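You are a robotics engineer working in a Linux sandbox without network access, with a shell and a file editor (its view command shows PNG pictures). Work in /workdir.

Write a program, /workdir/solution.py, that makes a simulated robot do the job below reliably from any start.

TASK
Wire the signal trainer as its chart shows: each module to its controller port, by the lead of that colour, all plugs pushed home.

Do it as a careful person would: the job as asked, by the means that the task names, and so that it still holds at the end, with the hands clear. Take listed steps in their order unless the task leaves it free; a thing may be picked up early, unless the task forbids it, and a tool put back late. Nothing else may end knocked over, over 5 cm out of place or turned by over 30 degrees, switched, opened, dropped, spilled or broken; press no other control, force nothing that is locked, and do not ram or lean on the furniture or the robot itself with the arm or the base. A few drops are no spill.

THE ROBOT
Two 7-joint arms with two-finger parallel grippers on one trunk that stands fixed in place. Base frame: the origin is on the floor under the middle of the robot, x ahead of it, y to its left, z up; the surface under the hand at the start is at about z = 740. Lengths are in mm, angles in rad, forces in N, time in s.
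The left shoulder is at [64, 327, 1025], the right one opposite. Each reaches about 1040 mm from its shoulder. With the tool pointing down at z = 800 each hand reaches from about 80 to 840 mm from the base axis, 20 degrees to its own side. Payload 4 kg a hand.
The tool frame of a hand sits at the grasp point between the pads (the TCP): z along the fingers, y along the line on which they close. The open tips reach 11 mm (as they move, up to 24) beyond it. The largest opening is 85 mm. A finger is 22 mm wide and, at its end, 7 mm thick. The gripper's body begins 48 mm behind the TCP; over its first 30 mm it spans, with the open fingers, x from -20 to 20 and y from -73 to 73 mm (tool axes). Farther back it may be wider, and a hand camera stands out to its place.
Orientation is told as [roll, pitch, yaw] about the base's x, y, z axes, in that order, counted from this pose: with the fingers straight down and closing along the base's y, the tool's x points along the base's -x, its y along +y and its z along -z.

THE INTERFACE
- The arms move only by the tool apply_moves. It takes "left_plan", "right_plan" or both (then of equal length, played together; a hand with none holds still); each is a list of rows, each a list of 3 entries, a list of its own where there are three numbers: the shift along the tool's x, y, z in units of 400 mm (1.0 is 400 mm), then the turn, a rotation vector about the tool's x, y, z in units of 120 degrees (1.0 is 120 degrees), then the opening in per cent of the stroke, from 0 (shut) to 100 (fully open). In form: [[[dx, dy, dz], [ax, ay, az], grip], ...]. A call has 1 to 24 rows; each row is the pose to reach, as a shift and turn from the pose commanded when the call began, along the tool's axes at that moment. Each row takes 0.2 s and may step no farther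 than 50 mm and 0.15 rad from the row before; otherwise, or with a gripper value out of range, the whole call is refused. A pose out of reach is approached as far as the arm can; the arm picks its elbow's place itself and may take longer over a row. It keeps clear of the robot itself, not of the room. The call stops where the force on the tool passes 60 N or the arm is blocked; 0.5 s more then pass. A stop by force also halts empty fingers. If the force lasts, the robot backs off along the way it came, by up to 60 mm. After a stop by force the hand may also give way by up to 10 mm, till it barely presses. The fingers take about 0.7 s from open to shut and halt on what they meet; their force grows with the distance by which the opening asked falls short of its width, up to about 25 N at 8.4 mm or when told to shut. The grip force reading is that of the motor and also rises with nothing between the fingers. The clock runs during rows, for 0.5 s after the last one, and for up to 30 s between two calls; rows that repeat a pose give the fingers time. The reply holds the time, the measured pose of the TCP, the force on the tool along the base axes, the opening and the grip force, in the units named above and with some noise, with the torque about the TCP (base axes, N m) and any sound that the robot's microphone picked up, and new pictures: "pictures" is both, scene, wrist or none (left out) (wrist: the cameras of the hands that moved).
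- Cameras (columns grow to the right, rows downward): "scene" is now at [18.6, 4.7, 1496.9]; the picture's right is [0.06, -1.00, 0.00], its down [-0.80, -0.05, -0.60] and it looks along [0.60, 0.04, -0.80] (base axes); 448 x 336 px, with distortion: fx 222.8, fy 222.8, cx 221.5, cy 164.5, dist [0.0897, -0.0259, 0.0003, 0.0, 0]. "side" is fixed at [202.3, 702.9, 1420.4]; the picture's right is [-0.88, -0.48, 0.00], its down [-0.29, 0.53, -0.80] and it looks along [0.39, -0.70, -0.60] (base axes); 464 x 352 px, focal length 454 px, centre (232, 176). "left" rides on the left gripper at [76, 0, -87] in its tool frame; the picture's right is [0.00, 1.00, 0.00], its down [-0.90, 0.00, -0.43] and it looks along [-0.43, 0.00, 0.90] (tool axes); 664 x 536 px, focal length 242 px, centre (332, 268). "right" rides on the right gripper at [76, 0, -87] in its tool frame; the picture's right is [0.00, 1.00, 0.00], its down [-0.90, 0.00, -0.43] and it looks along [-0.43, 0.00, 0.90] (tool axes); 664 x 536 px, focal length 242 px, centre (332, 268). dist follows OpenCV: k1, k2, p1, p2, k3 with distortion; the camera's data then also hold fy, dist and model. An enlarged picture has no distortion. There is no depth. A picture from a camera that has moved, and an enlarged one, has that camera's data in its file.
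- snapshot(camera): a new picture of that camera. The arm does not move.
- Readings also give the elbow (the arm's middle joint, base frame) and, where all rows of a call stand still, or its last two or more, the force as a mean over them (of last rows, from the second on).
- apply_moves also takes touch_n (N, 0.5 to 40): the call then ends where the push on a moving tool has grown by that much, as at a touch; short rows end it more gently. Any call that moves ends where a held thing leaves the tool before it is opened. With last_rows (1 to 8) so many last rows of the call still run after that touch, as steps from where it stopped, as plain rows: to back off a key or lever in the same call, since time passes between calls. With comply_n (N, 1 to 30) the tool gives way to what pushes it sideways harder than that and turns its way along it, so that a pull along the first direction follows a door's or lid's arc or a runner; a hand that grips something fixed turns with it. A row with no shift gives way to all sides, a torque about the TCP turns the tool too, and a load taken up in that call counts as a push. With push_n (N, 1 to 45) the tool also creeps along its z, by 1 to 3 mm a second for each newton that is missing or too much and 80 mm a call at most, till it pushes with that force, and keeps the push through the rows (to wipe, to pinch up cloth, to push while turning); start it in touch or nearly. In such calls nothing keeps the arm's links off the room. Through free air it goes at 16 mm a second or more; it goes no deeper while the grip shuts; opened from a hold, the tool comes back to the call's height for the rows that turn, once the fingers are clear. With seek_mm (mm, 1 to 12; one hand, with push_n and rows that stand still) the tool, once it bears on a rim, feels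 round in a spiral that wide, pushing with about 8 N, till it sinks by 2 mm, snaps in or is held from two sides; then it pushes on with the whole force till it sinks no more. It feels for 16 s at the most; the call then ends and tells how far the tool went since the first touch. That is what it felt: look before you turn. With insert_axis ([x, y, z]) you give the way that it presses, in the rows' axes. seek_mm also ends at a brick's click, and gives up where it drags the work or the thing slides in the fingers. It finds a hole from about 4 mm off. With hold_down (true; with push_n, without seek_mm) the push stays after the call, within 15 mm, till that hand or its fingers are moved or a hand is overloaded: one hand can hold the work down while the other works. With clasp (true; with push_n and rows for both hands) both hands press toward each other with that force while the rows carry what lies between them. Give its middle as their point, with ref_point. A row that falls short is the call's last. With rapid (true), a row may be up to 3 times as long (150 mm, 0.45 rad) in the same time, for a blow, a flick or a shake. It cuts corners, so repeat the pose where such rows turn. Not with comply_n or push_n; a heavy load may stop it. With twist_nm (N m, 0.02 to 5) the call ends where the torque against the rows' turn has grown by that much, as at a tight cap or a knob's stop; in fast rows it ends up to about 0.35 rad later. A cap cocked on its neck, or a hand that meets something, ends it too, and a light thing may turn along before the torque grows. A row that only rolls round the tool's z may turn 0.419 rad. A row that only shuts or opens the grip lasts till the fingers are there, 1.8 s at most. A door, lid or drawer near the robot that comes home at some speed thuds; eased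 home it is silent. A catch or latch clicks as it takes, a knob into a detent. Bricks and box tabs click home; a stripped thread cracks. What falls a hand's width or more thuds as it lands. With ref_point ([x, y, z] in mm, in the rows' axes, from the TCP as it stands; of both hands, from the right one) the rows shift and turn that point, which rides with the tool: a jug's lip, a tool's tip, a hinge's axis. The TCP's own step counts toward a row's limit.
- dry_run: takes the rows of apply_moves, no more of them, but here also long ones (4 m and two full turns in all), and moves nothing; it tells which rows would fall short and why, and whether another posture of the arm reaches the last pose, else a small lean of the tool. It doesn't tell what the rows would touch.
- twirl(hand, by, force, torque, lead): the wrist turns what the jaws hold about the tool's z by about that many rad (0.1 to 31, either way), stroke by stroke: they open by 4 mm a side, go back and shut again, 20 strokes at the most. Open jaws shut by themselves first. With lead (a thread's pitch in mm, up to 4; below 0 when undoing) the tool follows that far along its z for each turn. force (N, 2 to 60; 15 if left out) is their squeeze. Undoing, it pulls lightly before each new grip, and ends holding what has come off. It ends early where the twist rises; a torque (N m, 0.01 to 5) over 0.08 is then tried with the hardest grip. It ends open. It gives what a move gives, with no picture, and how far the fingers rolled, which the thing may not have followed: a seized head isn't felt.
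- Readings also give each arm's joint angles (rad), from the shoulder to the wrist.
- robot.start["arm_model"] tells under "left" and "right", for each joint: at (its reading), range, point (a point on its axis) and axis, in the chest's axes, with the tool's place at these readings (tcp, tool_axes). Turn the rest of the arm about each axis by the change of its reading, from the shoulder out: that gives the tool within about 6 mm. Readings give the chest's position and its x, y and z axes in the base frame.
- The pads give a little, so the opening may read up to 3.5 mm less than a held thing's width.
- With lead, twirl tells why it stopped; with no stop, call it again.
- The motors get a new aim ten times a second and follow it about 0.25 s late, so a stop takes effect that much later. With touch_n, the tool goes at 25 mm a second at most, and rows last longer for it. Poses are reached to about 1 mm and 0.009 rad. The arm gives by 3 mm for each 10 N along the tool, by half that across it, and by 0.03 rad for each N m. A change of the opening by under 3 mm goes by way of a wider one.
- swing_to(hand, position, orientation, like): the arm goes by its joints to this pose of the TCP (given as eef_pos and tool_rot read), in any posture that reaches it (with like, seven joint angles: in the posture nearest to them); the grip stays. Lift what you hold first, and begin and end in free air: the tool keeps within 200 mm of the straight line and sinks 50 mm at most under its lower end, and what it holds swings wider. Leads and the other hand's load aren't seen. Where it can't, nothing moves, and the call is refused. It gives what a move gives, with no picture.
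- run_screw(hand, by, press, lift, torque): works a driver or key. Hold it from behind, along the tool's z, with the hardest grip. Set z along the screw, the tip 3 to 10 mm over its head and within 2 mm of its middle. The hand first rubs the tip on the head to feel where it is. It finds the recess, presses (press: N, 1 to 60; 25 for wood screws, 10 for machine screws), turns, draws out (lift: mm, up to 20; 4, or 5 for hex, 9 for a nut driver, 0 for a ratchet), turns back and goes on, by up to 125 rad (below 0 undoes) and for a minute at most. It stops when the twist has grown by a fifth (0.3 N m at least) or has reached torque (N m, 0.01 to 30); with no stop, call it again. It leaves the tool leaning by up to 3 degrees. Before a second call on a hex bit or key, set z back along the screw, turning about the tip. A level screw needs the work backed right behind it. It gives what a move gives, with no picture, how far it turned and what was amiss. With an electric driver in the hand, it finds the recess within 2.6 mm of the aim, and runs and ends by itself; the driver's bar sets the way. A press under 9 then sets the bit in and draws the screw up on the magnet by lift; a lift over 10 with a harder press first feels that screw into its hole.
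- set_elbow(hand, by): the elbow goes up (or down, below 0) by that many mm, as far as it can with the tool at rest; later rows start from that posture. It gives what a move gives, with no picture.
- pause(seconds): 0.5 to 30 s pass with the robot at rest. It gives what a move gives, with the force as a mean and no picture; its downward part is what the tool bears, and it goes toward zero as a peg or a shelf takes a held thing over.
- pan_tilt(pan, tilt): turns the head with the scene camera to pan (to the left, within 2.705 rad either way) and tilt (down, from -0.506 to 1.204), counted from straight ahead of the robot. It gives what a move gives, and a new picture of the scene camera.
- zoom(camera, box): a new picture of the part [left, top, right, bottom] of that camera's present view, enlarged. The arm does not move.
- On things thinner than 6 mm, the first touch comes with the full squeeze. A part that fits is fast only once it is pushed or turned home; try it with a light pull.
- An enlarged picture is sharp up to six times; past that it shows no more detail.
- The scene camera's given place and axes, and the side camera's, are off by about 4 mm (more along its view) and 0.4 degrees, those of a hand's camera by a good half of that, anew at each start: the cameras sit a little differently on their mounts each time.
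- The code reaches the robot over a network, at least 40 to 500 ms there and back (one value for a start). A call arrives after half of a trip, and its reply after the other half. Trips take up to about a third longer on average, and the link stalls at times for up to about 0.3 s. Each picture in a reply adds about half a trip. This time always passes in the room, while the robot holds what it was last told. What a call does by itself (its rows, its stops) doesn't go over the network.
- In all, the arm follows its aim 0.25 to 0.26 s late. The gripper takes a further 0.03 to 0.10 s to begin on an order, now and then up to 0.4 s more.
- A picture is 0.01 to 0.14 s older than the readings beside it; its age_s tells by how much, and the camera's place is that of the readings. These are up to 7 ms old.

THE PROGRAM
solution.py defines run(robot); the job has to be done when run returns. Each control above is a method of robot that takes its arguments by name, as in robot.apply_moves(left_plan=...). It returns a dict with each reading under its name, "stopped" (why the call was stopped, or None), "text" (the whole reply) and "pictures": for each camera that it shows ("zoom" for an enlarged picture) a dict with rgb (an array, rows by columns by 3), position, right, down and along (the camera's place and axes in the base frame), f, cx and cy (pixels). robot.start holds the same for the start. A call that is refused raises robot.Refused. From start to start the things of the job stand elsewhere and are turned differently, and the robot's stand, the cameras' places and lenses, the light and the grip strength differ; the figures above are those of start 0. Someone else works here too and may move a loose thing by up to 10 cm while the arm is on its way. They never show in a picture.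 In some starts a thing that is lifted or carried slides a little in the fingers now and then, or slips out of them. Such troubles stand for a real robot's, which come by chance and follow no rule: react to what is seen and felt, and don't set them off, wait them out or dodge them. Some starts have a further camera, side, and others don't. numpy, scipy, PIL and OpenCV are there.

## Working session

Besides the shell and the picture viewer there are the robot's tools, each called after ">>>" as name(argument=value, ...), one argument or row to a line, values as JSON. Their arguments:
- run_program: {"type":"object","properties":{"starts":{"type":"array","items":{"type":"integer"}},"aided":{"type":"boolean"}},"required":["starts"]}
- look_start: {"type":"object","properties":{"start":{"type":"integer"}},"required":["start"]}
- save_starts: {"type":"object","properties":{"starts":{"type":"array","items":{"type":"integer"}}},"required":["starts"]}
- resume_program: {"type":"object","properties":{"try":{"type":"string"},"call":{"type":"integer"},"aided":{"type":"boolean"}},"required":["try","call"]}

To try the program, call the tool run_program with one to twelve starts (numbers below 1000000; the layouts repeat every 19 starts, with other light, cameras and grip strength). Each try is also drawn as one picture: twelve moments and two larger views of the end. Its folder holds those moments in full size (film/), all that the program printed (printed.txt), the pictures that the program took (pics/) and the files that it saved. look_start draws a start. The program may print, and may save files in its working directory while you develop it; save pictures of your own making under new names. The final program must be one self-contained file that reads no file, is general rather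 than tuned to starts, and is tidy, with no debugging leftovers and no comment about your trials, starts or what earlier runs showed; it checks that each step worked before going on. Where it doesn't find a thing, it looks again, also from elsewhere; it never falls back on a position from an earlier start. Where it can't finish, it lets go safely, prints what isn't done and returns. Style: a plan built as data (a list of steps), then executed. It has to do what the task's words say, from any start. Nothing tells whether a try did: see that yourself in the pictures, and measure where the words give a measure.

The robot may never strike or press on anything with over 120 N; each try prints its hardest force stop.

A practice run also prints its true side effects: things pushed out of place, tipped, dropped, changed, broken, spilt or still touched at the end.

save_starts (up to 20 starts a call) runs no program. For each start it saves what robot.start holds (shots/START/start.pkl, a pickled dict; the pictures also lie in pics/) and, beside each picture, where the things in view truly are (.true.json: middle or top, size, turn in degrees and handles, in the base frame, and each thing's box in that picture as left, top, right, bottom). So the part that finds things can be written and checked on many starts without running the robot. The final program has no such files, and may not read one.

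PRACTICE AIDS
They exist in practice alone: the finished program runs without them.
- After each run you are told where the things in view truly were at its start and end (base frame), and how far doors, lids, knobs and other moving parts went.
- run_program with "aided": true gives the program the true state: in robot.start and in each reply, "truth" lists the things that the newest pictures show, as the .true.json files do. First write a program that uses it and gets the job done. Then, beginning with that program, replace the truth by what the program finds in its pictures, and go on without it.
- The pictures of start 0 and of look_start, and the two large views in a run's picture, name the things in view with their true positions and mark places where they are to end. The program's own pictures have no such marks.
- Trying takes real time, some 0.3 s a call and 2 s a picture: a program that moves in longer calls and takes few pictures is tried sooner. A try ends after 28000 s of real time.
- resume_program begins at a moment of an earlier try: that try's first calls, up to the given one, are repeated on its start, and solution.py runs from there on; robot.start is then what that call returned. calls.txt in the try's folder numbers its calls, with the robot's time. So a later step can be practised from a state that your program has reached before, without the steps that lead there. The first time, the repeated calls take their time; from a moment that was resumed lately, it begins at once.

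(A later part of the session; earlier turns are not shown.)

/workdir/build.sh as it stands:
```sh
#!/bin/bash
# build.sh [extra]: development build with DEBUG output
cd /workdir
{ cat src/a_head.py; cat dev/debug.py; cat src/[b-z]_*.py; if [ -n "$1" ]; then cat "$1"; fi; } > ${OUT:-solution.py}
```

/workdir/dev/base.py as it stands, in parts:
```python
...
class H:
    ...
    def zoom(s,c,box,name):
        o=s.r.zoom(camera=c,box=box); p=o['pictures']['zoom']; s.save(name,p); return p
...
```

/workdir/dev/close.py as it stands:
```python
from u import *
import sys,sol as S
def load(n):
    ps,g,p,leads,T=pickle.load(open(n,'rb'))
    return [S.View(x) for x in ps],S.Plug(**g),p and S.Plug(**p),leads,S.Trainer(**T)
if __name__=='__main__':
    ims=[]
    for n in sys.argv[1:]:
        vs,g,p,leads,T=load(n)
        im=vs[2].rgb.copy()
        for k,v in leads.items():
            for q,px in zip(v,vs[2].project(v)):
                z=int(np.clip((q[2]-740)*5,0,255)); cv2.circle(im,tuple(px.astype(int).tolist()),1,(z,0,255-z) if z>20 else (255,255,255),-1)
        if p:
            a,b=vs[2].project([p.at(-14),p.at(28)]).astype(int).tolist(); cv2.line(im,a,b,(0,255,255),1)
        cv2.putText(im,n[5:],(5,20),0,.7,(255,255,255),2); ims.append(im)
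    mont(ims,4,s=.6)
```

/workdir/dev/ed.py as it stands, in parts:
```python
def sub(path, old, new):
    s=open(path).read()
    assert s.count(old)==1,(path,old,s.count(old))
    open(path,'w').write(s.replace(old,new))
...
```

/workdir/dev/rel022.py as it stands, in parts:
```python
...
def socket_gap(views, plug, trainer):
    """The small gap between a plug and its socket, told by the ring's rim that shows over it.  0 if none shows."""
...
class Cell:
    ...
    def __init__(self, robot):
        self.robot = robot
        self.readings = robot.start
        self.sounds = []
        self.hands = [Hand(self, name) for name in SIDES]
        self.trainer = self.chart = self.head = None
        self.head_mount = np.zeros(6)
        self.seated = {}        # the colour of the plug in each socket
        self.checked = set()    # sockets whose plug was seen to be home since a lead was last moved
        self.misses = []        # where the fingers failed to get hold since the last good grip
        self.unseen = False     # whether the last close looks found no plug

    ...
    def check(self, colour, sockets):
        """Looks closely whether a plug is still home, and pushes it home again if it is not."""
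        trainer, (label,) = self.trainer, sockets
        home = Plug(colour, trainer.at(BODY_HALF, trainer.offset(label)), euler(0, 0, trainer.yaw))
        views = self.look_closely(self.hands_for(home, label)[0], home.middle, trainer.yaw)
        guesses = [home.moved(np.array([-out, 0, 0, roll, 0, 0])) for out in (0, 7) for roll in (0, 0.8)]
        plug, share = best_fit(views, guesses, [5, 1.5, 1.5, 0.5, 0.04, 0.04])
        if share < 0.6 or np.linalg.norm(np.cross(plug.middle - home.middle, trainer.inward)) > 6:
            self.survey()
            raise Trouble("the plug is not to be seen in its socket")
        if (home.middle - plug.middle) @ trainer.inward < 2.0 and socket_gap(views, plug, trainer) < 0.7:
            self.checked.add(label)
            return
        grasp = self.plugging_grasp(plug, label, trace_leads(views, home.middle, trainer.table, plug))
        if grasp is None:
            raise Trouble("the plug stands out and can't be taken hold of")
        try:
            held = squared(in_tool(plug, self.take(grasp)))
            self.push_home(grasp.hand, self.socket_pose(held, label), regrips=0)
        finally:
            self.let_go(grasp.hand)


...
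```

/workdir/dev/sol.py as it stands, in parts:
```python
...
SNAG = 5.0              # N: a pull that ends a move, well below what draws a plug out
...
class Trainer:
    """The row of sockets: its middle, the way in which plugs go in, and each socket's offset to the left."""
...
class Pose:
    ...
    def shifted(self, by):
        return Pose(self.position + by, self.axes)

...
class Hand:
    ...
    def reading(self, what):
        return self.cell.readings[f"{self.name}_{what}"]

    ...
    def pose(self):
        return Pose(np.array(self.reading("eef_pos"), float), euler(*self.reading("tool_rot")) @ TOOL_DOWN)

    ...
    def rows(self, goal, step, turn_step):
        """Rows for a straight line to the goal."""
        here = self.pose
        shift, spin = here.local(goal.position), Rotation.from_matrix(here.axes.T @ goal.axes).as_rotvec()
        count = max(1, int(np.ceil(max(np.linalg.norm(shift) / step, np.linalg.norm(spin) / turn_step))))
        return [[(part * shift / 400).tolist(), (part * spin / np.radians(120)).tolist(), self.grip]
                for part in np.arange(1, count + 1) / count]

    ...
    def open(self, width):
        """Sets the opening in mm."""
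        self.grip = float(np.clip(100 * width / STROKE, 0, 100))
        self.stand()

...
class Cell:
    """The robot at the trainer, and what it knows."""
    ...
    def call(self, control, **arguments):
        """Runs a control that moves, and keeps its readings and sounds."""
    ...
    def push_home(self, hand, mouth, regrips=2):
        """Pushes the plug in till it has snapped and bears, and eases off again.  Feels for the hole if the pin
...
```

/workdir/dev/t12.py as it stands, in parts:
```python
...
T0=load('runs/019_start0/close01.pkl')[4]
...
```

```bash
cd /workdir && cat > dev/t16.py <<'E'
from t12 import *
d=sys.argv[1]
ns=[n[:-5] for n in sorted(glob.glob(d+'/pics/*_zoom.json'),key=lambda n:int(os.path.basename(n).split('_')[0]))]
calls=[l.split() for l in open(d+'/calls.txt') if l.split() and l.split()[-1]=='zoom']
print(len(ns),len(calls))
for n,c in zip(ns,calls):
    j=json.load(open(n+'.json'))
    if j['position'][2]<900: print(os.path.basename(n),c,np.round(j['position']))
E
./py dev/t16.py runs/023_start5150; echo; ./py dev/t16.py runs/023_start61803; head -3 runs/023_start5150/calls.txt; grep -n "def TRUTH" -A14 dev/debug.py; ls shots | head -3; head -c 900 shots/0/pics/*scene.true.json
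```

```text
82 82
086_zoom ['67', '141.7', 's', 'zoom'] [362. -13. 875.]
137_zoom ['111', '223.1', 's', 'zoom'] [ 363. -111.  873.]
186_zoom ['154', '301.4', 's', 'zoom'] [362. 102. 873.]
230_zoom ['194', '383.8', 's', 'zoom'] [363. 340. 870.]
278_zoom ['238', '502.5', 's', 'zoom'] [364. 248. 876.]
322_zoom ['279', '581.8', 's', 'zoom'] [361. 154. 873.]
372_zoom ['325', '715.1', 's', 'zoom'] [363.  36. 876.]
420_zoom ['371', '805.5', 's', 'zoom'] [ 364. -201.  876.]

85 85
087_zoom ['70', '134.4', 's', 'zoom'] [ 416. -157.  875.]
135_zoom ['111', '208.3', 's', 'zoom'] [414. -64. 873.]
183_zoom ['153', '283.1', 's', 'zoom'] [413.  53. 874.]
223_zoom ['189', '357.3', 's', 'zoom'] [412. 290. 871.]
273_zoom ['234', '474.0', 's', 'zoom'] [415. 202. 874.]
315_zoom ['274', '551.2', 's', 'zoom'] [413. 106. 873.]
364_zoom ['319', '677.3', 's', 'zoom'] [412. -11. 876.]
406_zoom ['359', '755.5', 's', 'zoom'] [ 414. -249.  873.]
1 2.8 s swing_to
2 9.0 s swing_to
3 10.3 s pan_tilt
12:def TRUTH(cell, plug, guess=None):
13-    if "truth" not in cell.robot.start: return
14-    t = cell.robot.snapshot(camera="scene")["truth"]
15-    t = [x for x in (t["things"] if isinstance(t, dict) else t) if x["name"] == plug.colour + " plug"]
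16-    if t:
17-        x = min(t, key=lambda x: np.linalg.norm(x["centre"] - plug.middle))
18-        _log("  # truth err", plug.at(2) - x["centre"], None if guess is None else guess.at(2) - x["centre"], "yaw", round(np.degrees(plug.yaw) - x.get("yaw", 0) - 90, 1), "tilt", x.get("tilt"), round(np.degrees(plug.pitch), 1))
19-
20-
21-def PIC(cell):
22-    if "truth" in cell.robot.start:
23-        r = cell.robot.snapshot(camera="side" if "side" in cell.robot.start["pictures"] else "scene")
24-        t = r["truth"]
25-        _log("  # PIC", cell.readings["time_s"], [(h.name, cell.trainer.local(h.pose.position).round()) for h in cell.hands if not h.parked],
26-             [(x["name"][:-5], cell.trainer.local(x["centre"]).round().tolist(), x.get("yaw"), x.get("tilt")) for x in (t["things"] if isinstance(t, dict) else t) if x["name"].endswith(" plug") and cell.trainer.local(x["centre"])[2] > 60])
0
1
10
{"time_s": 0.0, "things": [{"name": "blue lead", "centre": [419.0, 191.0, 743.0], "corners": [[373.0, 218.0, 742.0], [379.0, 153.0, 742.0], [501.0, 158.0, 746.0], [488.0, 247.0, 746.0]], "top_z": 746.0, "box": [168, 179, 194, 212]}, {"name": "blue plug", "centre": [511.0, 250.0, 746.0], "size": [13.0, 13.0, 52.0], "yaw": -81.0, "tilt": 90, "foot_top_z": [740.0, 753.0], "box": [169, 170, 173, 180]}, {"name": "blue plug", "centre": [525.0, 161.0, 746.0], "size": [13.0, 13.0, 52.0], "yaw": -81.0, "tilt": 90, "foot_top_z": [740.0, 753.0], "box": [191, 168, 194, 179]}, {"name": "green lead", "centre": [470.0, 5.0, 746.0], "corners": [[414.0, 26.0, 747.0], [439.0, -38.0, 747.0], [568.0, -8.0, 746.0], [512.0, 72.0, 747.0]], "top_z": 747.0, "box": [214, 167, 244, 201]}, {"name": "green plug", "centre": [535.0, 78.0, 747.0], "size": [13.0, 13.0, 52.0], "yaw": -76.0, "tilt": 90, "foot_top_z":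 [740
```

```bash
cd /workdir && sed -n 369,398p runs/023_start5150/calls.txt | tr '\n' ';'; echo; echo; sed -n 317,342p runs/023_start61803/calls.txt | tr '\n' ';'; echo; cat src/d_hand.py | sed -n 60,246p; grep -l "gap\|check" runs/020_*/printed.txt | head -2; grep -h "# check" runs/020_*/printed.txt | head -3
```

```text
369 802.0 s apply_moves;370 805.4 s apply_moves;371 805.5 s zoom;372 807.7 s apply_moves;373 808.7 s apply_moves;374 809.7 s apply_moves;375 810.8 s apply_moves;376 813.6 s apply_moves;377 816.0 s apply_moves;378 818.5 s apply_moves;379 820.1 s apply_moves;380 821.5 s apply_moves;381 823.0 s apply_moves;382 824.4 s apply_moves;383 826.1 s apply_moves;384 827.5 s apply_moves;385 829.0 s apply_moves;386 830.2 s apply_moves;387 831.4 s apply_moves;388 832.7 s apply_moves;389 834.5 s apply_moves;390 839.2 s apply_moves;391 841.0 s swing_to;392 842.6 s apply_moves;393 842.7 s zoom;394 844.2 s apply_moves;395 844.3 s zoom;396 845.6 s apply_moves;397 845.8 s zoom;398 851.6 s swing_to;

317 673.7 s apply_moves;318 677.3 s apply_moves;319 677.3 s zoom;320 678.7 s apply_moves;321 679.7 s apply_moves;322 680.6 s apply_moves;323 681.6 s apply_moves;324 684.6 s apply_moves;325 687.0 s apply_moves;326 689.3 s apply_moves;327 691.1 s apply_moves;328 692.6 s apply_moves;329 694.0 s apply_moves;330 695.4 s apply_moves;331 696.5 s apply_moves;332 697.7 s apply_moves;333 698.9 s apply_moves;334 700.7 s apply_moves;335 704.9 s apply_moves;336 709.7 s swing_to;337 709.8 s zoom;338 709.9 s zoom;339 720.1 s swing_to;340 721.1 s apply_moves;341 721.2 s zoom;342 722.6 s apply_moves;
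        if np.count_nonzero(met & (-35 < z) & (z < FINGER_REACH + 1.5) & ((other != colour) | (np.abs(y) > 7))) > 2:
            return False
    return True


class Hand:
    """One arm with its gripper and camera.  cell keeps the newest readings."""

    def __init__(self, cell, name):
        self.cell, self.robot, self.name, self.side = cell, cell.robot, name, SIDES[name]
        self.grip = 100.0
        self.faults = 0         # failed grips in a row
        self.mount = np.zeros(6)
        start = self.robot.start
        model = start["arm_model"][name]
        chest = Pose(np.array(start["chest position"]), np.array(start["chest axes"]).T)
        self.joints_at = np.array(model["at"])
        self.joint_points = chest.place(model["point"])
        self.joint_axes = np.array([unit(chest.axes @ axis) for axis in model["axis"]])
        self.tool_at = Pose(chest.place(model["tcp"]), self.pose.axes)
        self.parked = False

    def reading(self, what):
        return self.cell.readings[f"{self.name}_{what}"]

    @property
    def pose(self):
        return Pose(np.array(self.reading("eef_pos"), float), euler(*self.reading("tool_rot")) @ TOOL_DOWN)

    @property
    def force(self):
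        return np.array(self.cell.readings.get(f"{self.name}_mean force", self.reading("ft_force")), float)

    def forward(self, joints):
        """The tool's pose at these joint angles, and its Jacobian."""
        moved, points, axes = Pose(np.zeros(3), np.eye(3)), [], []
        turns = turn(self.joint_axes * (joints - self.joints_at)[:, None])
        for point, axis, step in zip(self.joint_points, self.joint_axes, turns):
            points.append(moved.place(point))
            axes.append(moved.axes @ axis)
            moved = Pose(points[-1] - moved.axes @ step @ point, moved.axes @ step)
        tool = Pose(moved.place(self.tool_at.position), moved.axes @ self.tool_at.axes)
        return tool, np.hstack([np.cross(axes, tool.position - np.array(points)), axes]).T

    def posture(self, goal):
        """Joint angles for the pose, well inside their ranges, or None."""
        scale = np.array([1, 1, 1, 300, 300, 300])
        way = goal.position - self.joint_points[1]
        reach = -self.side * bearing(way)
        joints = POSTURE.copy()
        joints[0] = reach - 0.5
        joints[6] = 2.6 - reach - self.side * wrap(bearing(goal.axes[:, 1]) - np.pi / 2)
        for _ in range(60):
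            joints = np.clip(joints, JOINT_LOW, JOINT_HIGH)
            tool, jacobian = self.forward(joints)
            miss = scale * np.concatenate([goal.position - tool.position,
                                           Rotation.from_matrix(goal.axes @ tool.axes.T).as_rotvec()])
            matrix = np.vstack([scale[:, None] * jacobian, np.diag(POSTURE_WEIGHT), 4 * np.eye(7)])
            wanted = np.concatenate([miss, POSTURE_WEIGHT * (POSTURE - joints), np.zeros(7)])
            bounds = np.maximum(JOINT_LOW - joints, -0.3), np.minimum(JOINT_HIGH - joints, 0.3)
            step = lsq_linear(matrix, wanted, bounds, method="bvls").x
            if np.linalg.norm(miss) < 0.5 or np.abs(step).max() < 2e-3:
                break
            joints = joints + step
        return joints if np.linalg.norm(miss) < 2 else None

    def reaches(self, *goals):
        return all(self.posture(goal) is not None for goal in goals)

    def nearest(self, goal):
        """The pose itself or, if that is out of reach, one nearer to where the arm is at ease."""
        way = np.array([440.0, self.side * 40.0, goal.position[2]]) - goal.position
        for shift in np.arange(0, np.linalg.norm(way), 30.0):
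            for lean in (0.0, 0.2, -0.2):
                pose = Pose(goal.position + shift * unit(way), turn(-lean * goal.axes[:, 1]) @ goal.axes)
                if self.reaches(pose):
                    return pose
        return goal.shifted(way)

    def swing(self, goal, splits=2):
        """Goes through free air by the joints, in parts where the hand would come near the trainer."""
        joints = self.posture(goal)
        if joints is None:
            raise Trouble(f"the {self.name} hand can't reach {goal.position.round()}")
        trainer, here = self.cell.trainer, self.pose
        if trainer and splits:
            gaps = [trainer.clearance(self.forward(between)[0].place(hand_points(STROKE)))
                    for between in np.linspace(self.reading("joint angles"), joints, 11)]
            if min(gaps) < min(35, 0.7 * gaps[0], 0.7 * gaps[-1]):
                half = turn(Rotation.from_matrix(goal.axes @ here.axes.T).as_rotvec() / 2) @ here.axes
                DEBUG("split swing", np.round(gaps))
                self.swing(self.nearest(Pose((here.position + goal.position) / 2 + 30 * UP, half)), splits - 1)
                return self.swing(goal, splits - 1)
        self.parked = False
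        orientation = Rotation.from_matrix(goal.axes @ TOOL_DOWN).as_euler("xyz")
        try:
            reply = self.cell.call("swing_to", hand=self.name, position=goal.position.tolist(),
                                   orientation=orientation.tolist(), like=joints.tolist())
        except Trouble:
            DEBUG("swing refused")
            return self.reach(goal, within=30)
        if reply["stopped"]:
            raise Trouble(reply["stopped"])

    def play(self, rows, **options):
        """Plays the rows.  Gives the reason for a stop, or None."""
        return self.cell.call("apply_moves", **{f"{self.name}_plan": rows}, **options)["stopped"]

    def rows(self, goal, step, turn_step):
        """Rows for a straight line to the goal."""
        here = self.pose
        shift, spin = here.local(goal.position), Rotation.from_matrix(here.axes.T @ goal.axes).as_rotvec()
        count = max(1, int(np.ceil(max(np.linalg.norm(shift) / step, np.linalg.norm(spin) / turn_step))))
        return [[(part * shift / 400).tolist(), (part * spin / np.radians(120)).tolist(), self.grip]
                for part in np.arange(1, count + 1) / count]

    def go(self, goal, step=40.0, rest=0, **options):
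        """Goes straight to the goal in rows of that length.  Gives the reason for a stop, or None."""
        self.parked = False
        for _ in range(12):
            rows = self.rows(goal, step, min(0.14, 0.02 + step / 200))
            rows += rows[-1:] * rest
            stopped = self.play(rows[:24], **options)
            if stopped or len(rows) <= 24:
                return stopped
        return "the hand does not get there"

    def reach(self, goal, step=40.0, within=6.0, **options):
        """As go, where a stop or a shortfall is a trouble."""
        stopped = self.go(goal, step, **options)
        if stopped or np.linalg.norm(self.pose.position - goal.position) > within:
            raise Trouble(stopped or f"the {self.name} hand fell short")

    def settle(self, goal, within=0.5):
        """Takes up what a longer move has left."""
        for _ in range(4):
            if np.linalg.norm(self.pose.position - goal.position) < within:
                break
            self.reach(goal, 4.0, rest=1)

    def stand(self, rows=2, **options):
        self.play([[[0, 0, 0], [0, 0, 0], self.grip]] * rows, **options)

    def open(self, width):
        """Sets the opening in mm."""
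        self.grip = float(np.clip(100 * width / STROKE, 0, 100))
        self.stand()

    def shut(self, width):
        """Grips a thing of that width, gently at first.  Tells whether the fingers hold such a thing."""
        steps = [step for step in (width + 3.5, width - 1, width - 5) if 3 < step < self.reading("width") - 3]
        self.grip = 0.0
        stopped = self.play([[[0, 0, 0], [0, 0, 0], 100 * step / STROKE] for step in (*steps, 0.0, 0.0)])
        holds = not stopped and width / 2 - 0.5 < self.reading("width") < width + 5
        self.faults = 0 if holds else self.faults + 1 + bool(stopped)
        return holds

    def park(self):
        if not self.parked:
            self.swing(Pose(np.array([350.0, self.side * 520.0, 1050.0]), tool_axes(self.side * 0.8, 0)))
            self.parked = True

    def look(self, point=None, half_width=None):
        """A picture, or an enlarged one of so many mm either side of the point."""
        if point is None:
            return View(self.robot.snapshot(camera=self.name)["pictures"][self.name], self.mount)
        tool, eye = self.pose, self.eye
        eye.position, eye.axes = tool.place(self.eye_in_tool.position), self.eye_in_tool.axes @ tool.axes.T
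        return View(enlarge(self.robot, self.name, eye, point, half_width), self.mount)

    def learn_camera(self, sightings):
        """Notes the camera's place in the tool frame from pairs of a tool pose and a view."""
        self.eye = sightings[0][1]
        self.eye_in_tool = Pose(np.mean([tool.local(view.position) for tool, view in sightings], axis=0),
                                np.mean([view.axes @ tool.axes for tool, view in sightings], axis=0))
        DEBUG("eye", self.name, self.eye_in_tool.position, np.std([tool.local(view.position) for tool, view in sightings], axis=0), self.eye_in_tool.axes[2])


def enlarge(robot, camera, view, point, half_width):
    """An enlarged picture of so many mm either side of a point in that camera's view."""
    size = np.array(view.rgb.shape[1::-1])
    half = np.minimum(size * half_width * view.f / view.depth(point) / size[0], size / 2)
    middle = np.clip(view.project(point), half, size - half)
    box = np.concatenate([middle - half, middle + half]).round().astype(int).tolist()
    return robot.zoom(camera=camera, box=box)["pictures"]["zoom"]
```

```bash
cd /workdir && ./py - <<'E'
import pickle
r=sorted(pickle.load(open('/tmp/rows.pkl','rb')))
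for x in r[-6:]: print(x)
E
ls -d runs/019* runs/020* runs/021* | tr '\n' ' '; grep -h -A12 "^ *# aim" runs/021_start93/printed.txt | head -60 | cut -c1-170
```

```text
(np.float64(0.2), np.float32(28.6), '019_start60', 'OUT A', 0.94, 2)
(np.float64(0.2), np.float32(29.4), '014_start27', 'VALVE', 0.94, 25)
(np.float64(0.2), np.float32(35.3), '014_start29', 'OUT A', 0.84, -1)
(np.float64(0.3), np.float32(5.6), '020_start93', 'OUT B', 0.81, -1)
(np.float64(0.3), np.float32(23.3), '018_start59', 'OUT A', 0.86, 1)
(np.float64(1.4), np.float32(36.2), '020_start90', 'OUT A', 0.95, -1)
runs/019_start0 runs/019_start14 runs/019_start5 runs/019_start60 runs/019_start68 runs/019_start9 runs/020_start79 runs/020_start87 runs/020_start88 runs/020_start89 runs/020_start90 runs/020_start91 runs/020_start92 runs/020_start93 runs/020_start94 runs/020_start95 runs/020_start96 runs/020_start97 runs/021_start60 runs/021_start90 runs/021_start93 runs/021_start95 
```

```bash
cd /workdir && grep -E "=====|target|aim|pushed|eased|regrip|sought|held|check" runs/020_start90/printed.txt | cut -c1-190 | grep -A14 "socket='OUT A'" | head -50; echo; grep -hE "eased" runs/020_*/printed.txt | head -30 | cut -c1-150
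```

```text
(no output)
```

```bash
cd /workdir && wc -l runs/0{14,16,18,19,20,21}_*/printed.txt | awk '{printf "%s:%s ", $2,$1}' | sed 's#runs/##g;s#/printed.txt##g'; echo; ls runs/021_start93; cat dev/debug.py | head -12
```

```text
014_start20:1 014_start21:1 014_start22:1 014_start26:1 014_start27:1 014_start28:1 014_start29:1 014_start30:5 014_start31:1 014_start32:1 014_start33:1 014_start34:3 016_start1001:1 016_start20002:1 016_start300003:1 016_start35:1 016_start36:1 016_start37:1 016_start38:1 016_start42:1 016_start43:1 016_start44:1 016_start444444:1 016_start765432:1 018_start57:1 018_start58:1 018_start59:1 018_start60:23 018_start61:1 018_start62:1 018_start63:1 018_start64:1 018_start65:1 018_start66:1 018_start67:1 018_start68:2 019_start0:1 019_start14:1 019_start5:1 019_start60:1 019_start68:1 019_start9:1 020_start79:1 020_start87:1 020_start88:1 020_start89:2 020_start90:1 020_start91:1 020_start92:1 020_start93:2 020_start94:1 020_start95:1 020_start96:1 020_start97:1 021_start60:1 021_start90:1 021_start93:1 021_start95:1 total:89 
calls.txt
close01.pkl
close02.pkl
close03.pkl
close04.pkl
close05.pkl
close06.pkl
close07.pkl
close08.pkl
film
film.png
log.txt
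pics
printed.txt
solution.py
np.set_printoptions(suppress=True, precision=2, linewidth=200)
_LOG = []
def _log(*a):
    with open("log.txt", "a") as f:
        print(*a, file=f)
def DEBUG(*a): _log("  #", *a)
def DEBUG2(*a): pass
def DEBUG3(cell, control, arguments):
    r = cell.readings
    extra = [l[:150] for l in r["text"].splitlines() if not l.startswith(("stops so far", "left_", "right_", "chest", "head pan", "time", "right j", "left j"))]
    if extra: _log("    ###", r["time_s"], control, extra)
def TRUTH(cell, plug, guess=None):
```

```bash
cd /workdir && grep -hE "target|aim|pushed|eased|regrip|sought" runs/021_start93/log.txt | head -34 | cut -c1-170; echo; grep -hE "eased" runs/019_*/log.txt runs/021_*/log.txt | awk '{print $3,$4,$5,$6,$7,$8,$9,$10}' | head -5;  ./py dev/t16.py runs/020_start90 | tail -3;  sed -n '/^31[0-9] /,/^345 /p' runs/020_start90/calls.txt | tr '\n' ';' | cut -c1-1200
```

```text
  # target Target(colour='red', socket='LAMP', mate='OUT B') [ 112.65 -114.83    7.08]
  # aim [-3.16  0.99 -0.4 ]
  # pushed [-3.16  0.99 -0.4 ] [-0.6 -0.5 -0.8] []
  # pushed [ 3.94  0.39 -0.  ] [-2.83 -1.99  2.73] []
  # pushed [8.04 0.19 0.1 ] [-6.49 -1.15  4.22] []
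  # pushed [13.74  0.19  0.2 ] [-8.23 -0.28  2.97] ['heard: snap']
  # pushed [14.04  0.19  0.2 ] [-8.34 -0.32  1.01] ['heard: snap']
  # pushed [14.24 -0.01  0.4 ] [-12.81  -0.61   2.61] ['heard: snap']
  # eased [14.04  0.09  0.2 ] [-3.91 -1.52 -0.03] ['heard: snap']
  # target Target(colour='red', socket='OUT B', mate='LAMP') [ 68.98 -38.47   7.75]
  # aim [-3.97  0.82  0.07]
  # pushed [-3.97  0.82  0.07] [ 0.1  0.1 -0.4] []
  # pushed [ 3.93  0.12 -0.13] [-3.19 -0.33 -1.05] []
  # pushed [ 8.03 -0.18 -0.13] [-6.87 -1.94  2.85] []
  # pushed [13.23  0.12 -0.33] [-8.3  -2.35  2.63] ['heard: snap']
  # pushed [13.43  0.02 -0.23] [-11.78  -1.85   3.57] ['heard: snap']
  # pushed [13.53  0.02 -0.13] [-15.4   -2.31   5.05] ['heard: snap']
  # eased [13.43  0.02 -0.33] [-3.67 -0.42 -0.51] ['heard: snap']
  # target Target(colour='blue', socket='VALVE', mate='OUT A') [153.48  82.79   6.88]
  # aim [-4.03 -0.83  0.6 ]
  # pushed [-4.03 -0.83  0.6 ] [-0.5  0.4  0.2] []
  # pushed [4.27 0.17 0.6 ] [-3.81  0.62  0.74] []
  # pushed [8.17 0.17 0.7 ] [-6.12  0.    1.56] []
  # pushed [12.97 -0.03  0.7 ] [-8.12  0.52  2.2 ] ['heard: snap']
  # pushed [14.07  0.07  0.7 ] [-11.4    0.52   4.14] ['heard: snap']
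  # pushed [14.07  0.07  0.8 ] [-12.66   0.61   2.26] ['heard: snap']
  # eased [13.97  0.17  0.6 ] [-3.51 -0.68 -0.86] ['heard: snap']
  # target Target(colour='blue', socket='OUT A', mate='VALVE') [180.31 -37.18   9.28]
  # aim [-2.81 -0.17  0.5 ]
  # pushed [-2.81 -0.17  0.5 ] [ 0.5 -0.2 -0.3] []
  # pushed [ 4.19 -0.17  0.7 ] [-2.25 -0.45 -1.67] []
  # pushed [8.69 0.03 1.  ] [-6.06  0.8  -2.08] []
  # pushed [12.79  0.23  1.  ] [-9.03  1.02 -1.07] []
  # pushed [14.69 -0.07  1.2 ] [-9.95  2.5   1.04] ['heard: snap']

[14.48 0.04 0.63] [-4.27 -0.63 -0.18] ['heard: snap']
[14.75 -0.1 0.46] [-3.51 0.02 -0.57] ['heard: snap']
[14.37 1.02 1.18] [-2.87 -1.54 -1.29] ['heard: snap']
[13.8 0.15 1.19] [-4.2 -0.44 0.57] ['heard: snap']
[14.71 -0.22 -0.64] [-4. 0.09 -0.92] ['heard: snap']
309_zoom ['268', '547.6', 's', 'zoom'] [417.  59. 875.]
358_zoom ['313', '671.7', 's', 'zoom'] [414. -61. 873.]
402_zoom ['355', '754.0', 's', 'zoom'] [ 414. -296.  873.]
310 658.7 s apply_moves;311 668.0 s apply_moves;312 671.6 s apply_moves;313 671.7 s zoom;314 673.2 s apply_moves;315 674.2 s apply_moves;316 675.2 s apply_moves;317 676.1 s apply_moves;318 678.9 s apply_moves;319 681.3 s apply_moves;320 683.7 s apply_moves;321 685.7 s apply_moves;322 687.5 s apply_moves;323 689.3 s apply_moves;324 690.9 s apply_moves;325 692.3 s apply_moves;326 693.6 s apply_moves;327 695.0 s apply_moves;328 696.6 s apply_moves;329 697.6 s apply_moves;330 699.4 s apply_moves;331 703.9 s apply_moves;332 708.9 s swing_to;333 709.0 s zoom;334 709.1 s zoom;335 719.3 s swing_to;336 720.8 s apply_moves;337 720.8 s zoom;338 722.3 s apply_moves;339 722.4 s zoom;340 723.6 s apply_moves;341 723.7 s zoom;342 729.0 s apply_moves;343 730.2 s apply_moves;344 731.8 s apply_moves;345 732.8 s apply_moves;
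```

```bash
cd /workdir && cat dev/x_pull.py; grep -n "class Trainer" -A32 src/b_view.py | head -60; ./py - <<'E'
import sys; sys.path.insert(0,'dev')
from t12 import *
print(T0)
E
```

```text
_check = Cell.check
def _k(self, colour, sockets):
    if not hasattr(self, "pulled"):
        self.pulled, self.rng = set(), np.random.default_rng(int(abs(self.robot.start["left_eef_pos"][0]) * 10))
    (label,), trainer = sockets, self.trainer
    if label not in self.pulled:
        self.pulled.add(label)
        home = Plug(colour, trainer.at(BODY_HALF, trainer.offset(label)), euler(0, 0, trainer.yaw))
        views = self.look_closely(self.hands_for(home, label)[0], home.middle, trainer.yaw)
        plug, share = best_fit(views, [home.moved(np.array([0, 0, 0, roll, 0, 0])) for roll in (0, 0.8)], [5, 1.5, 1.5, 0.5, 0.04, 0.04])
        grasp = self.plugging_grasp(plug, label, trace_leads(views, home.middle, trainer.table, plug))
        DEBUG("PULL", label, grasp is not None)
        if grasp:
            try:
                self.take(grasp)
                hand, by = grasp.hand, self.rng.uniform(0.9, 3.5)
                p0 = hand.pose.position
                self.sounds.clear()
                for _ in range(14):
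                    out = (p0 - hand.pose.position) @ trainer.inward
                    if out > by: break
                    hand.go(hand.pose.shifted(-1.6 * trainer.inward), 1.0, rest=1)
                    DEBUG("PULLED", round((p0 - hand.pose.position) @ trainer.inward, 1), hand.force, self.sounds)
            finally:
                self.let_go(grasp.hand)
    _check(self, colour, sockets)
Cell.check = _k
142:class Trainer:
143-    """The row of sockets: its middle, the way in which plugs go in, and each socket's offset to the left."""
144-    middle: np.ndarray
145-    yaw: float
146-    offsets: np.ndarray
147-    labels: list = None
148-
149-    @property
150-    def inward(self):
151-        return heading(self.yaw)
152-
153-    @property
154-    def left(self):
155-        return heading(self.yaw + np.pi / 2)
156-
157-    @property
158-    def table(self):
159-        return self.middle[2] - SOCKET_HEIGHT
160-
161-    def at(self, before, left, height=SOCKET_HEIGHT):
162-        """The point so far before the front, left of the middle and over the table."""
163-        return self.middle - before * self.inward + left * self.left + (height - SOCKET_HEIGHT) * UP
164-
165-    def local(self, points):
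166-        """The reverse of at."""
167-        return (np.asarray(points) - self.middle) @ np.array([-self.inward, self.left, UP]).T + SOCKET_HEIGHT * UP
168-
169-    def offset(self, label):
170-        return self.offsets[self.labels.index(label)]
171-
172-    def socket(self, label):
173-        return self.at(0, self.offset(label))
174-
Trainer(middle=array([649.93,  71.47, 784.8 ]), yaw=np.float64(0.0003808163398970924), offsets=array([-269.86, -179.92,  -83.93,  -31.94,   32.05,   84.03,  179.96,  269.85]), labels=['VALVE', 'LAMP', 'OUT B', 'OUT A', 'IN B', 'IN A', 'SENSOR', 'BUTTON'])
```

```bash
cd /workdir && cat > dev/x_replay.py <<'E'
def DEBUG(*a): print(*a)
def run(robot):
    import pickle
    if "arm_model" not in robot.start:
        robot.start["arm_model"] = pickle.load(open("/workdir/shots/0/start.pkl", "rb"))["arm_model"]
    cell = Cell(robot)
    hand = min(cell.hands, key=lambda h: h.reading("width"))
    hand.grip = 0.0
    print("width", hand.reading("width"), hand.pose.position, hand.force)
    cell.trainer = Trainer(np.array([600.0, 0, 784.8]), 0.0, np.zeros(8))
    go = hand.go
    def logged(goal, *a, **k):
        by = goal.position - hand.pose.position
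        r = go(goal, *a, **k)
        print("   go", by, "->", hand.pose.position, hand.force, hand.reading("width"), r, cell.sounds)
        return r
    hand.go = logged
    def pic():
        robot.zoom(camera=hand.name, box=[292, 180, 372, 245])
    mouth = hand.pose.shifted(3 * cell.trainer.inward)
    cell.push_home(hand, mouth)
    pic()
    hand.open(max(hand.reading("width") + 11, 18))
    print("opened", hand.pose.position, hand.force)
    pic()
    hand.go(hand.pose.shifted(-6 * hand.pose.axes[:, 2]), 3.0)
    hand.go(hand.pose.shifted(-30 * hand.pose.axes[:, 2]), 10, touch_n=SNAG)
    cell.call("pause", seconds=2)
    robot.snapshot(camera=hand.name)
E
./build.sh dev/x_replay.py
```

```text
(no output)
```

>>> resume_program(
  try="023_start5150",
  call=375,
)

```text
start 5150: the program ran to its end; ended at 876 s after 41 calls; force stops 0; side effects: none; picture: runs/024_start5150/film.png
truly, at the start (base frame, mm): blue lead middle [291.0, 358.0, 743.0]; blue plug middle [400.0, 356.0, 746.0], turned -115.0 degrees; blue plug middle [362.0, 275.0, 746.0], turned -115.0 degrees; green lead middle [266.0, 144.0, 743.0]; green plug middle [365.0, 192.0, 746.0], turned -88.0 degrees; green plug middle [368.0, 102.0, 746.0], turned -88.0 degrees; red lead middle [352.0, -5.0, 743.0]; red plug middle [453.0, 37.0, 746.0], turned -92.0 degrees; red plug middle [451.0, -53.0, 746.0], turned -92.0 degrees; yellow lead middle [335.0, -97.0, 743.0]; yellow plug middle [445.0, -104.0, 746.0], turned -117.0 degrees; yellow plug middle [403.0, -184.0, 746.0], turned -117.0 degrees
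truly, at the end (base frame, mm): blue lead middle [412.0, -85.0, 782.0]; blue plug middle [488.0, -200.0, 785.0], turned 91.0 degrees; blue plug middle [488.0, 38.0, 785.0], turned -89.0 degrees; green lead middle [410.0, 221.0, 769.0]; green plug middle [488.0, 340.0, 785.0], turned -90.0 degrees; green plug middle [488.0, 102.0, 785.0], turned -91.0 degrees; red lead middle [391.0, -62.0, 764.0]; red plug middle [488.0, -14.0, 785.0], turned -90.0 degrees; red plug middle [488.0, -110.0, 785.0], turned -90.0 degrees; yellow lead middle [351.0, 224.0, 770.0]; yellow plug middle [342.0, 113.0, 748.0], turned 17.0 degrees; yellow plug middle [488.0, 250.0, 785.0], turned -90.0 degrees; folded orange t-shirt middle [424.0, 678.0, 769.0], turned -89.0 degrees; folded orange t-shirt middle [431.0, 681.0, 749.0], turned -91.0 degrees; turret middle [500.0, -600.0, 775.0], turned -90.0 degrees; elbow housing middle [600.0, -597.0, 785.0], turned -90.0 degrees
[]
   go [ 1.3  -0.16  0.43] -> [ 477.9 -200.1  802.5] [-18.1   -1.08   2.29] 15.7 None []
pushed [14.9 -0.3  2.7] [-18.1   -1.08   2.29] []
   go [ 1.3  -0.13  0.29] -> [ 478.4 -200.1  802.6] [-19.87  -1.71   2.35] 15.7 None []
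pushed [15.4 -0.3  2.8] [-19.87  -1.71   2.35] []
   go [-3.31 -0.28  0.39] -> [ 478.4 -200.2  802.4] [-13.89  -0.51   0.77] 15.7 None []
   go [-2.31 -0.09  0.13] -> [ 478.4 -200.2  802.4] [-9.42 -0.57 -0.65] 15.7 None []
   go [-1.57 -0.09 -0.11] -> [ 478.4 -200.2  802.3] [-7.84 -0.17 -0.82] 15.7 None []
   go [-1.31 -0.03 -0.14] -> [ 478.3 -200.2  802.3] [-5.52  0.19 -1.68] 15.7 None []
   go [-0.92  0.03 -0.28] -> [ 478.3 -200.3  802.2] [-2.3   1.77 -3.51] 15.7 None []
regripped 15.7
pushed [15.2 -0.3  2.6] [-0.18  0.29  0.13] []
   go [2.5  0.04 0.02] -> [ 479.1 -200.   802.5] [-8.64  1.41 -1.63] 15.7 None []
pushed [16.1 -0.2  2.7] [-8.64  1.41 -1.63] []
   go [ 1.3   0.18 -0.2 ] -> [ 479.1 -200.   802.5] [-8.86  1.31 -1.34] 15.7 None []
pushed [16.1 -0.2  2.7] [-8.86  1.31 -1.34] []
   go [ 1.3   0.16 -0.17] -> [ 479.6 -200.1  802.5] [-10.2    1.39  -0.76] 15.7 None []
pushed [16.6 -0.3  2.7] [-10.2    1.39  -0.76] []
   go [ 1.3   0.17 -0.1 ] -> [ 482.7 -200.1  802.4] [-7.98  1.3  -0.36] 15.7 None ['heard: snap']
pushed [19.7 -0.3  2.6] [-7.98  1.3  -0.36] ['heard: snap']
   go [ 1.3   0.16 -0.04] -> [ 483.4 -200.   802.5] [-7.66  1.28 -1.86] 15.7 None ['heard: snap']
pushed [20.4 -0.2  2.7] [-7.66  1.28 -1.86] ['heard: snap']
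   go [ 1.3   0.16 -0.23] -> [ 483.5 -200.   802.5] [-9.87  1.3  -1.3 ] 15.7 None ['heard: snap']
pushed [20.5 -0.2  2.7] [-9.87  1.3  -1.3 ] ['heard: snap']
   go [ 1.3   0.16 -0.16] -> [ 483.6 -200.   802.6] [-13.78   0.71   1.72] 15.7 None ['heard: snap']
pushed [20.6 -0.2  2.8] [-13.78   0.71   1.72] ['heard: snap']
   go [-2.3   0.12  0.29] -> [ 483.6 -200.   802.5] [-10.7    1.11   0.46] 15.7 None ['heard: snap']
   go [-1.78  0.19  0.08] -> [ 483.5 -199.9  802.4] [-5.91  0.45 -0.53] 15.7 None ['heard: snap']
   go [-0.99  0.07 -0.09] -> [ 483.5 -199.9  802.4] [-5.17  0.5  -0.77] 15.7 None ['heard: snap']
   go [-0.86  0.08 -0.13] -> [ 483.4 -200.   802.3] [-3.85  1.21  0.23] 15.7 None ['heard: snap']
eased [20.4 -0.2  2.5] [-3.85  1.21  0.23] ['heard: snap']
opened [ 484.6 -200.4  802.9] [-2.6   0.71 -0.57]
   go [-1.2   0.03  5.88] -> [ 484.4 -200.4  809.3] [-1.  -1.3 -0.4] 27.3 None ['heard: snap']
   go [-6.08  0.21 29.38] -> [ 477.8 -199.6  838.6] [ 0.2 -1.  -0.9] 27.3 None ['heard: snap']
```

```bash
cd /workdir && cat dev/ed.py && cat > /tmp/e.py <<'E'
import sys; sys.path.insert(0,'/workdir/dev')
from ed import *
sub(e,'''        self.misses = []        # where''','''        self.doubted = set()    # sockets whose plug has once been seen to stand out
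        self.misses = []        # where''')
sub(e,'''"""Looks closely whether a plug is still home, and pushes it home again if it is not."""''',
'''"""Looks closely whether a plug is still home.  The least doubt earns it one more push."""''')
sub(e,'''        if (home.middle - plug.middle) @ trainer.inward < 2.0 and socket_gap(views, plug, trainer) < 0.7:
            self.checked.add(label)
            return
''','''        allowed = 0.65 if label in self.doubted else 0.25
        if (home.middle - plug.middle) @ trainer.inward < 2.0 and socket_gap(views, plug, trainer) < allowed:
            self.checked.add(label)
            return
        self.doubted.add(label)
''')
E
./py /tmp/e.py && ./py dev/release.py solution.py && cp solution.py dev/rel025.py && diff dev/rel022.py solution.py; ./py -c "import ast;ast.parse(open('solution.py').read())"
```

```text
def sub(path, old, new):
    s=open(path).read()
    assert s.count(old)==1,(path,old,s.count(old))
    open(path,'w').write(s.replace(old,new))
a,b,c,d,e,f=['/workdir/src/'+n for n in ('a_head.py','b_view.py','c_plug.py','d_hand.py','e_cell.py','f_plan.py')]
unused run
unused connect
unused check
1485 lines
895a896
>         self.doubted = set()    # sockets whose plug has once been seen to stand out
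1394c1395
<         """Looks closely whether a plug is still home, and pushes it home again if it is not."""
---
>         """Looks closely whether a plug is still home.  The least doubt earns it one more push."""
1403c1404,1405
<         if (home.middle - plug.middle) @ trainer.inward < 2.0 and socket_gap(views, plug, trainer) < 0.7:
---
>         allowed = 0.65 if label in self.doubted else 0.25
>         if (home.middle - plug.middle) @ trainer.inward < 2.0 and socket_gap(views, plug, trainer) < allowed:
1405a1408
>         self.doubted.add(label)
```

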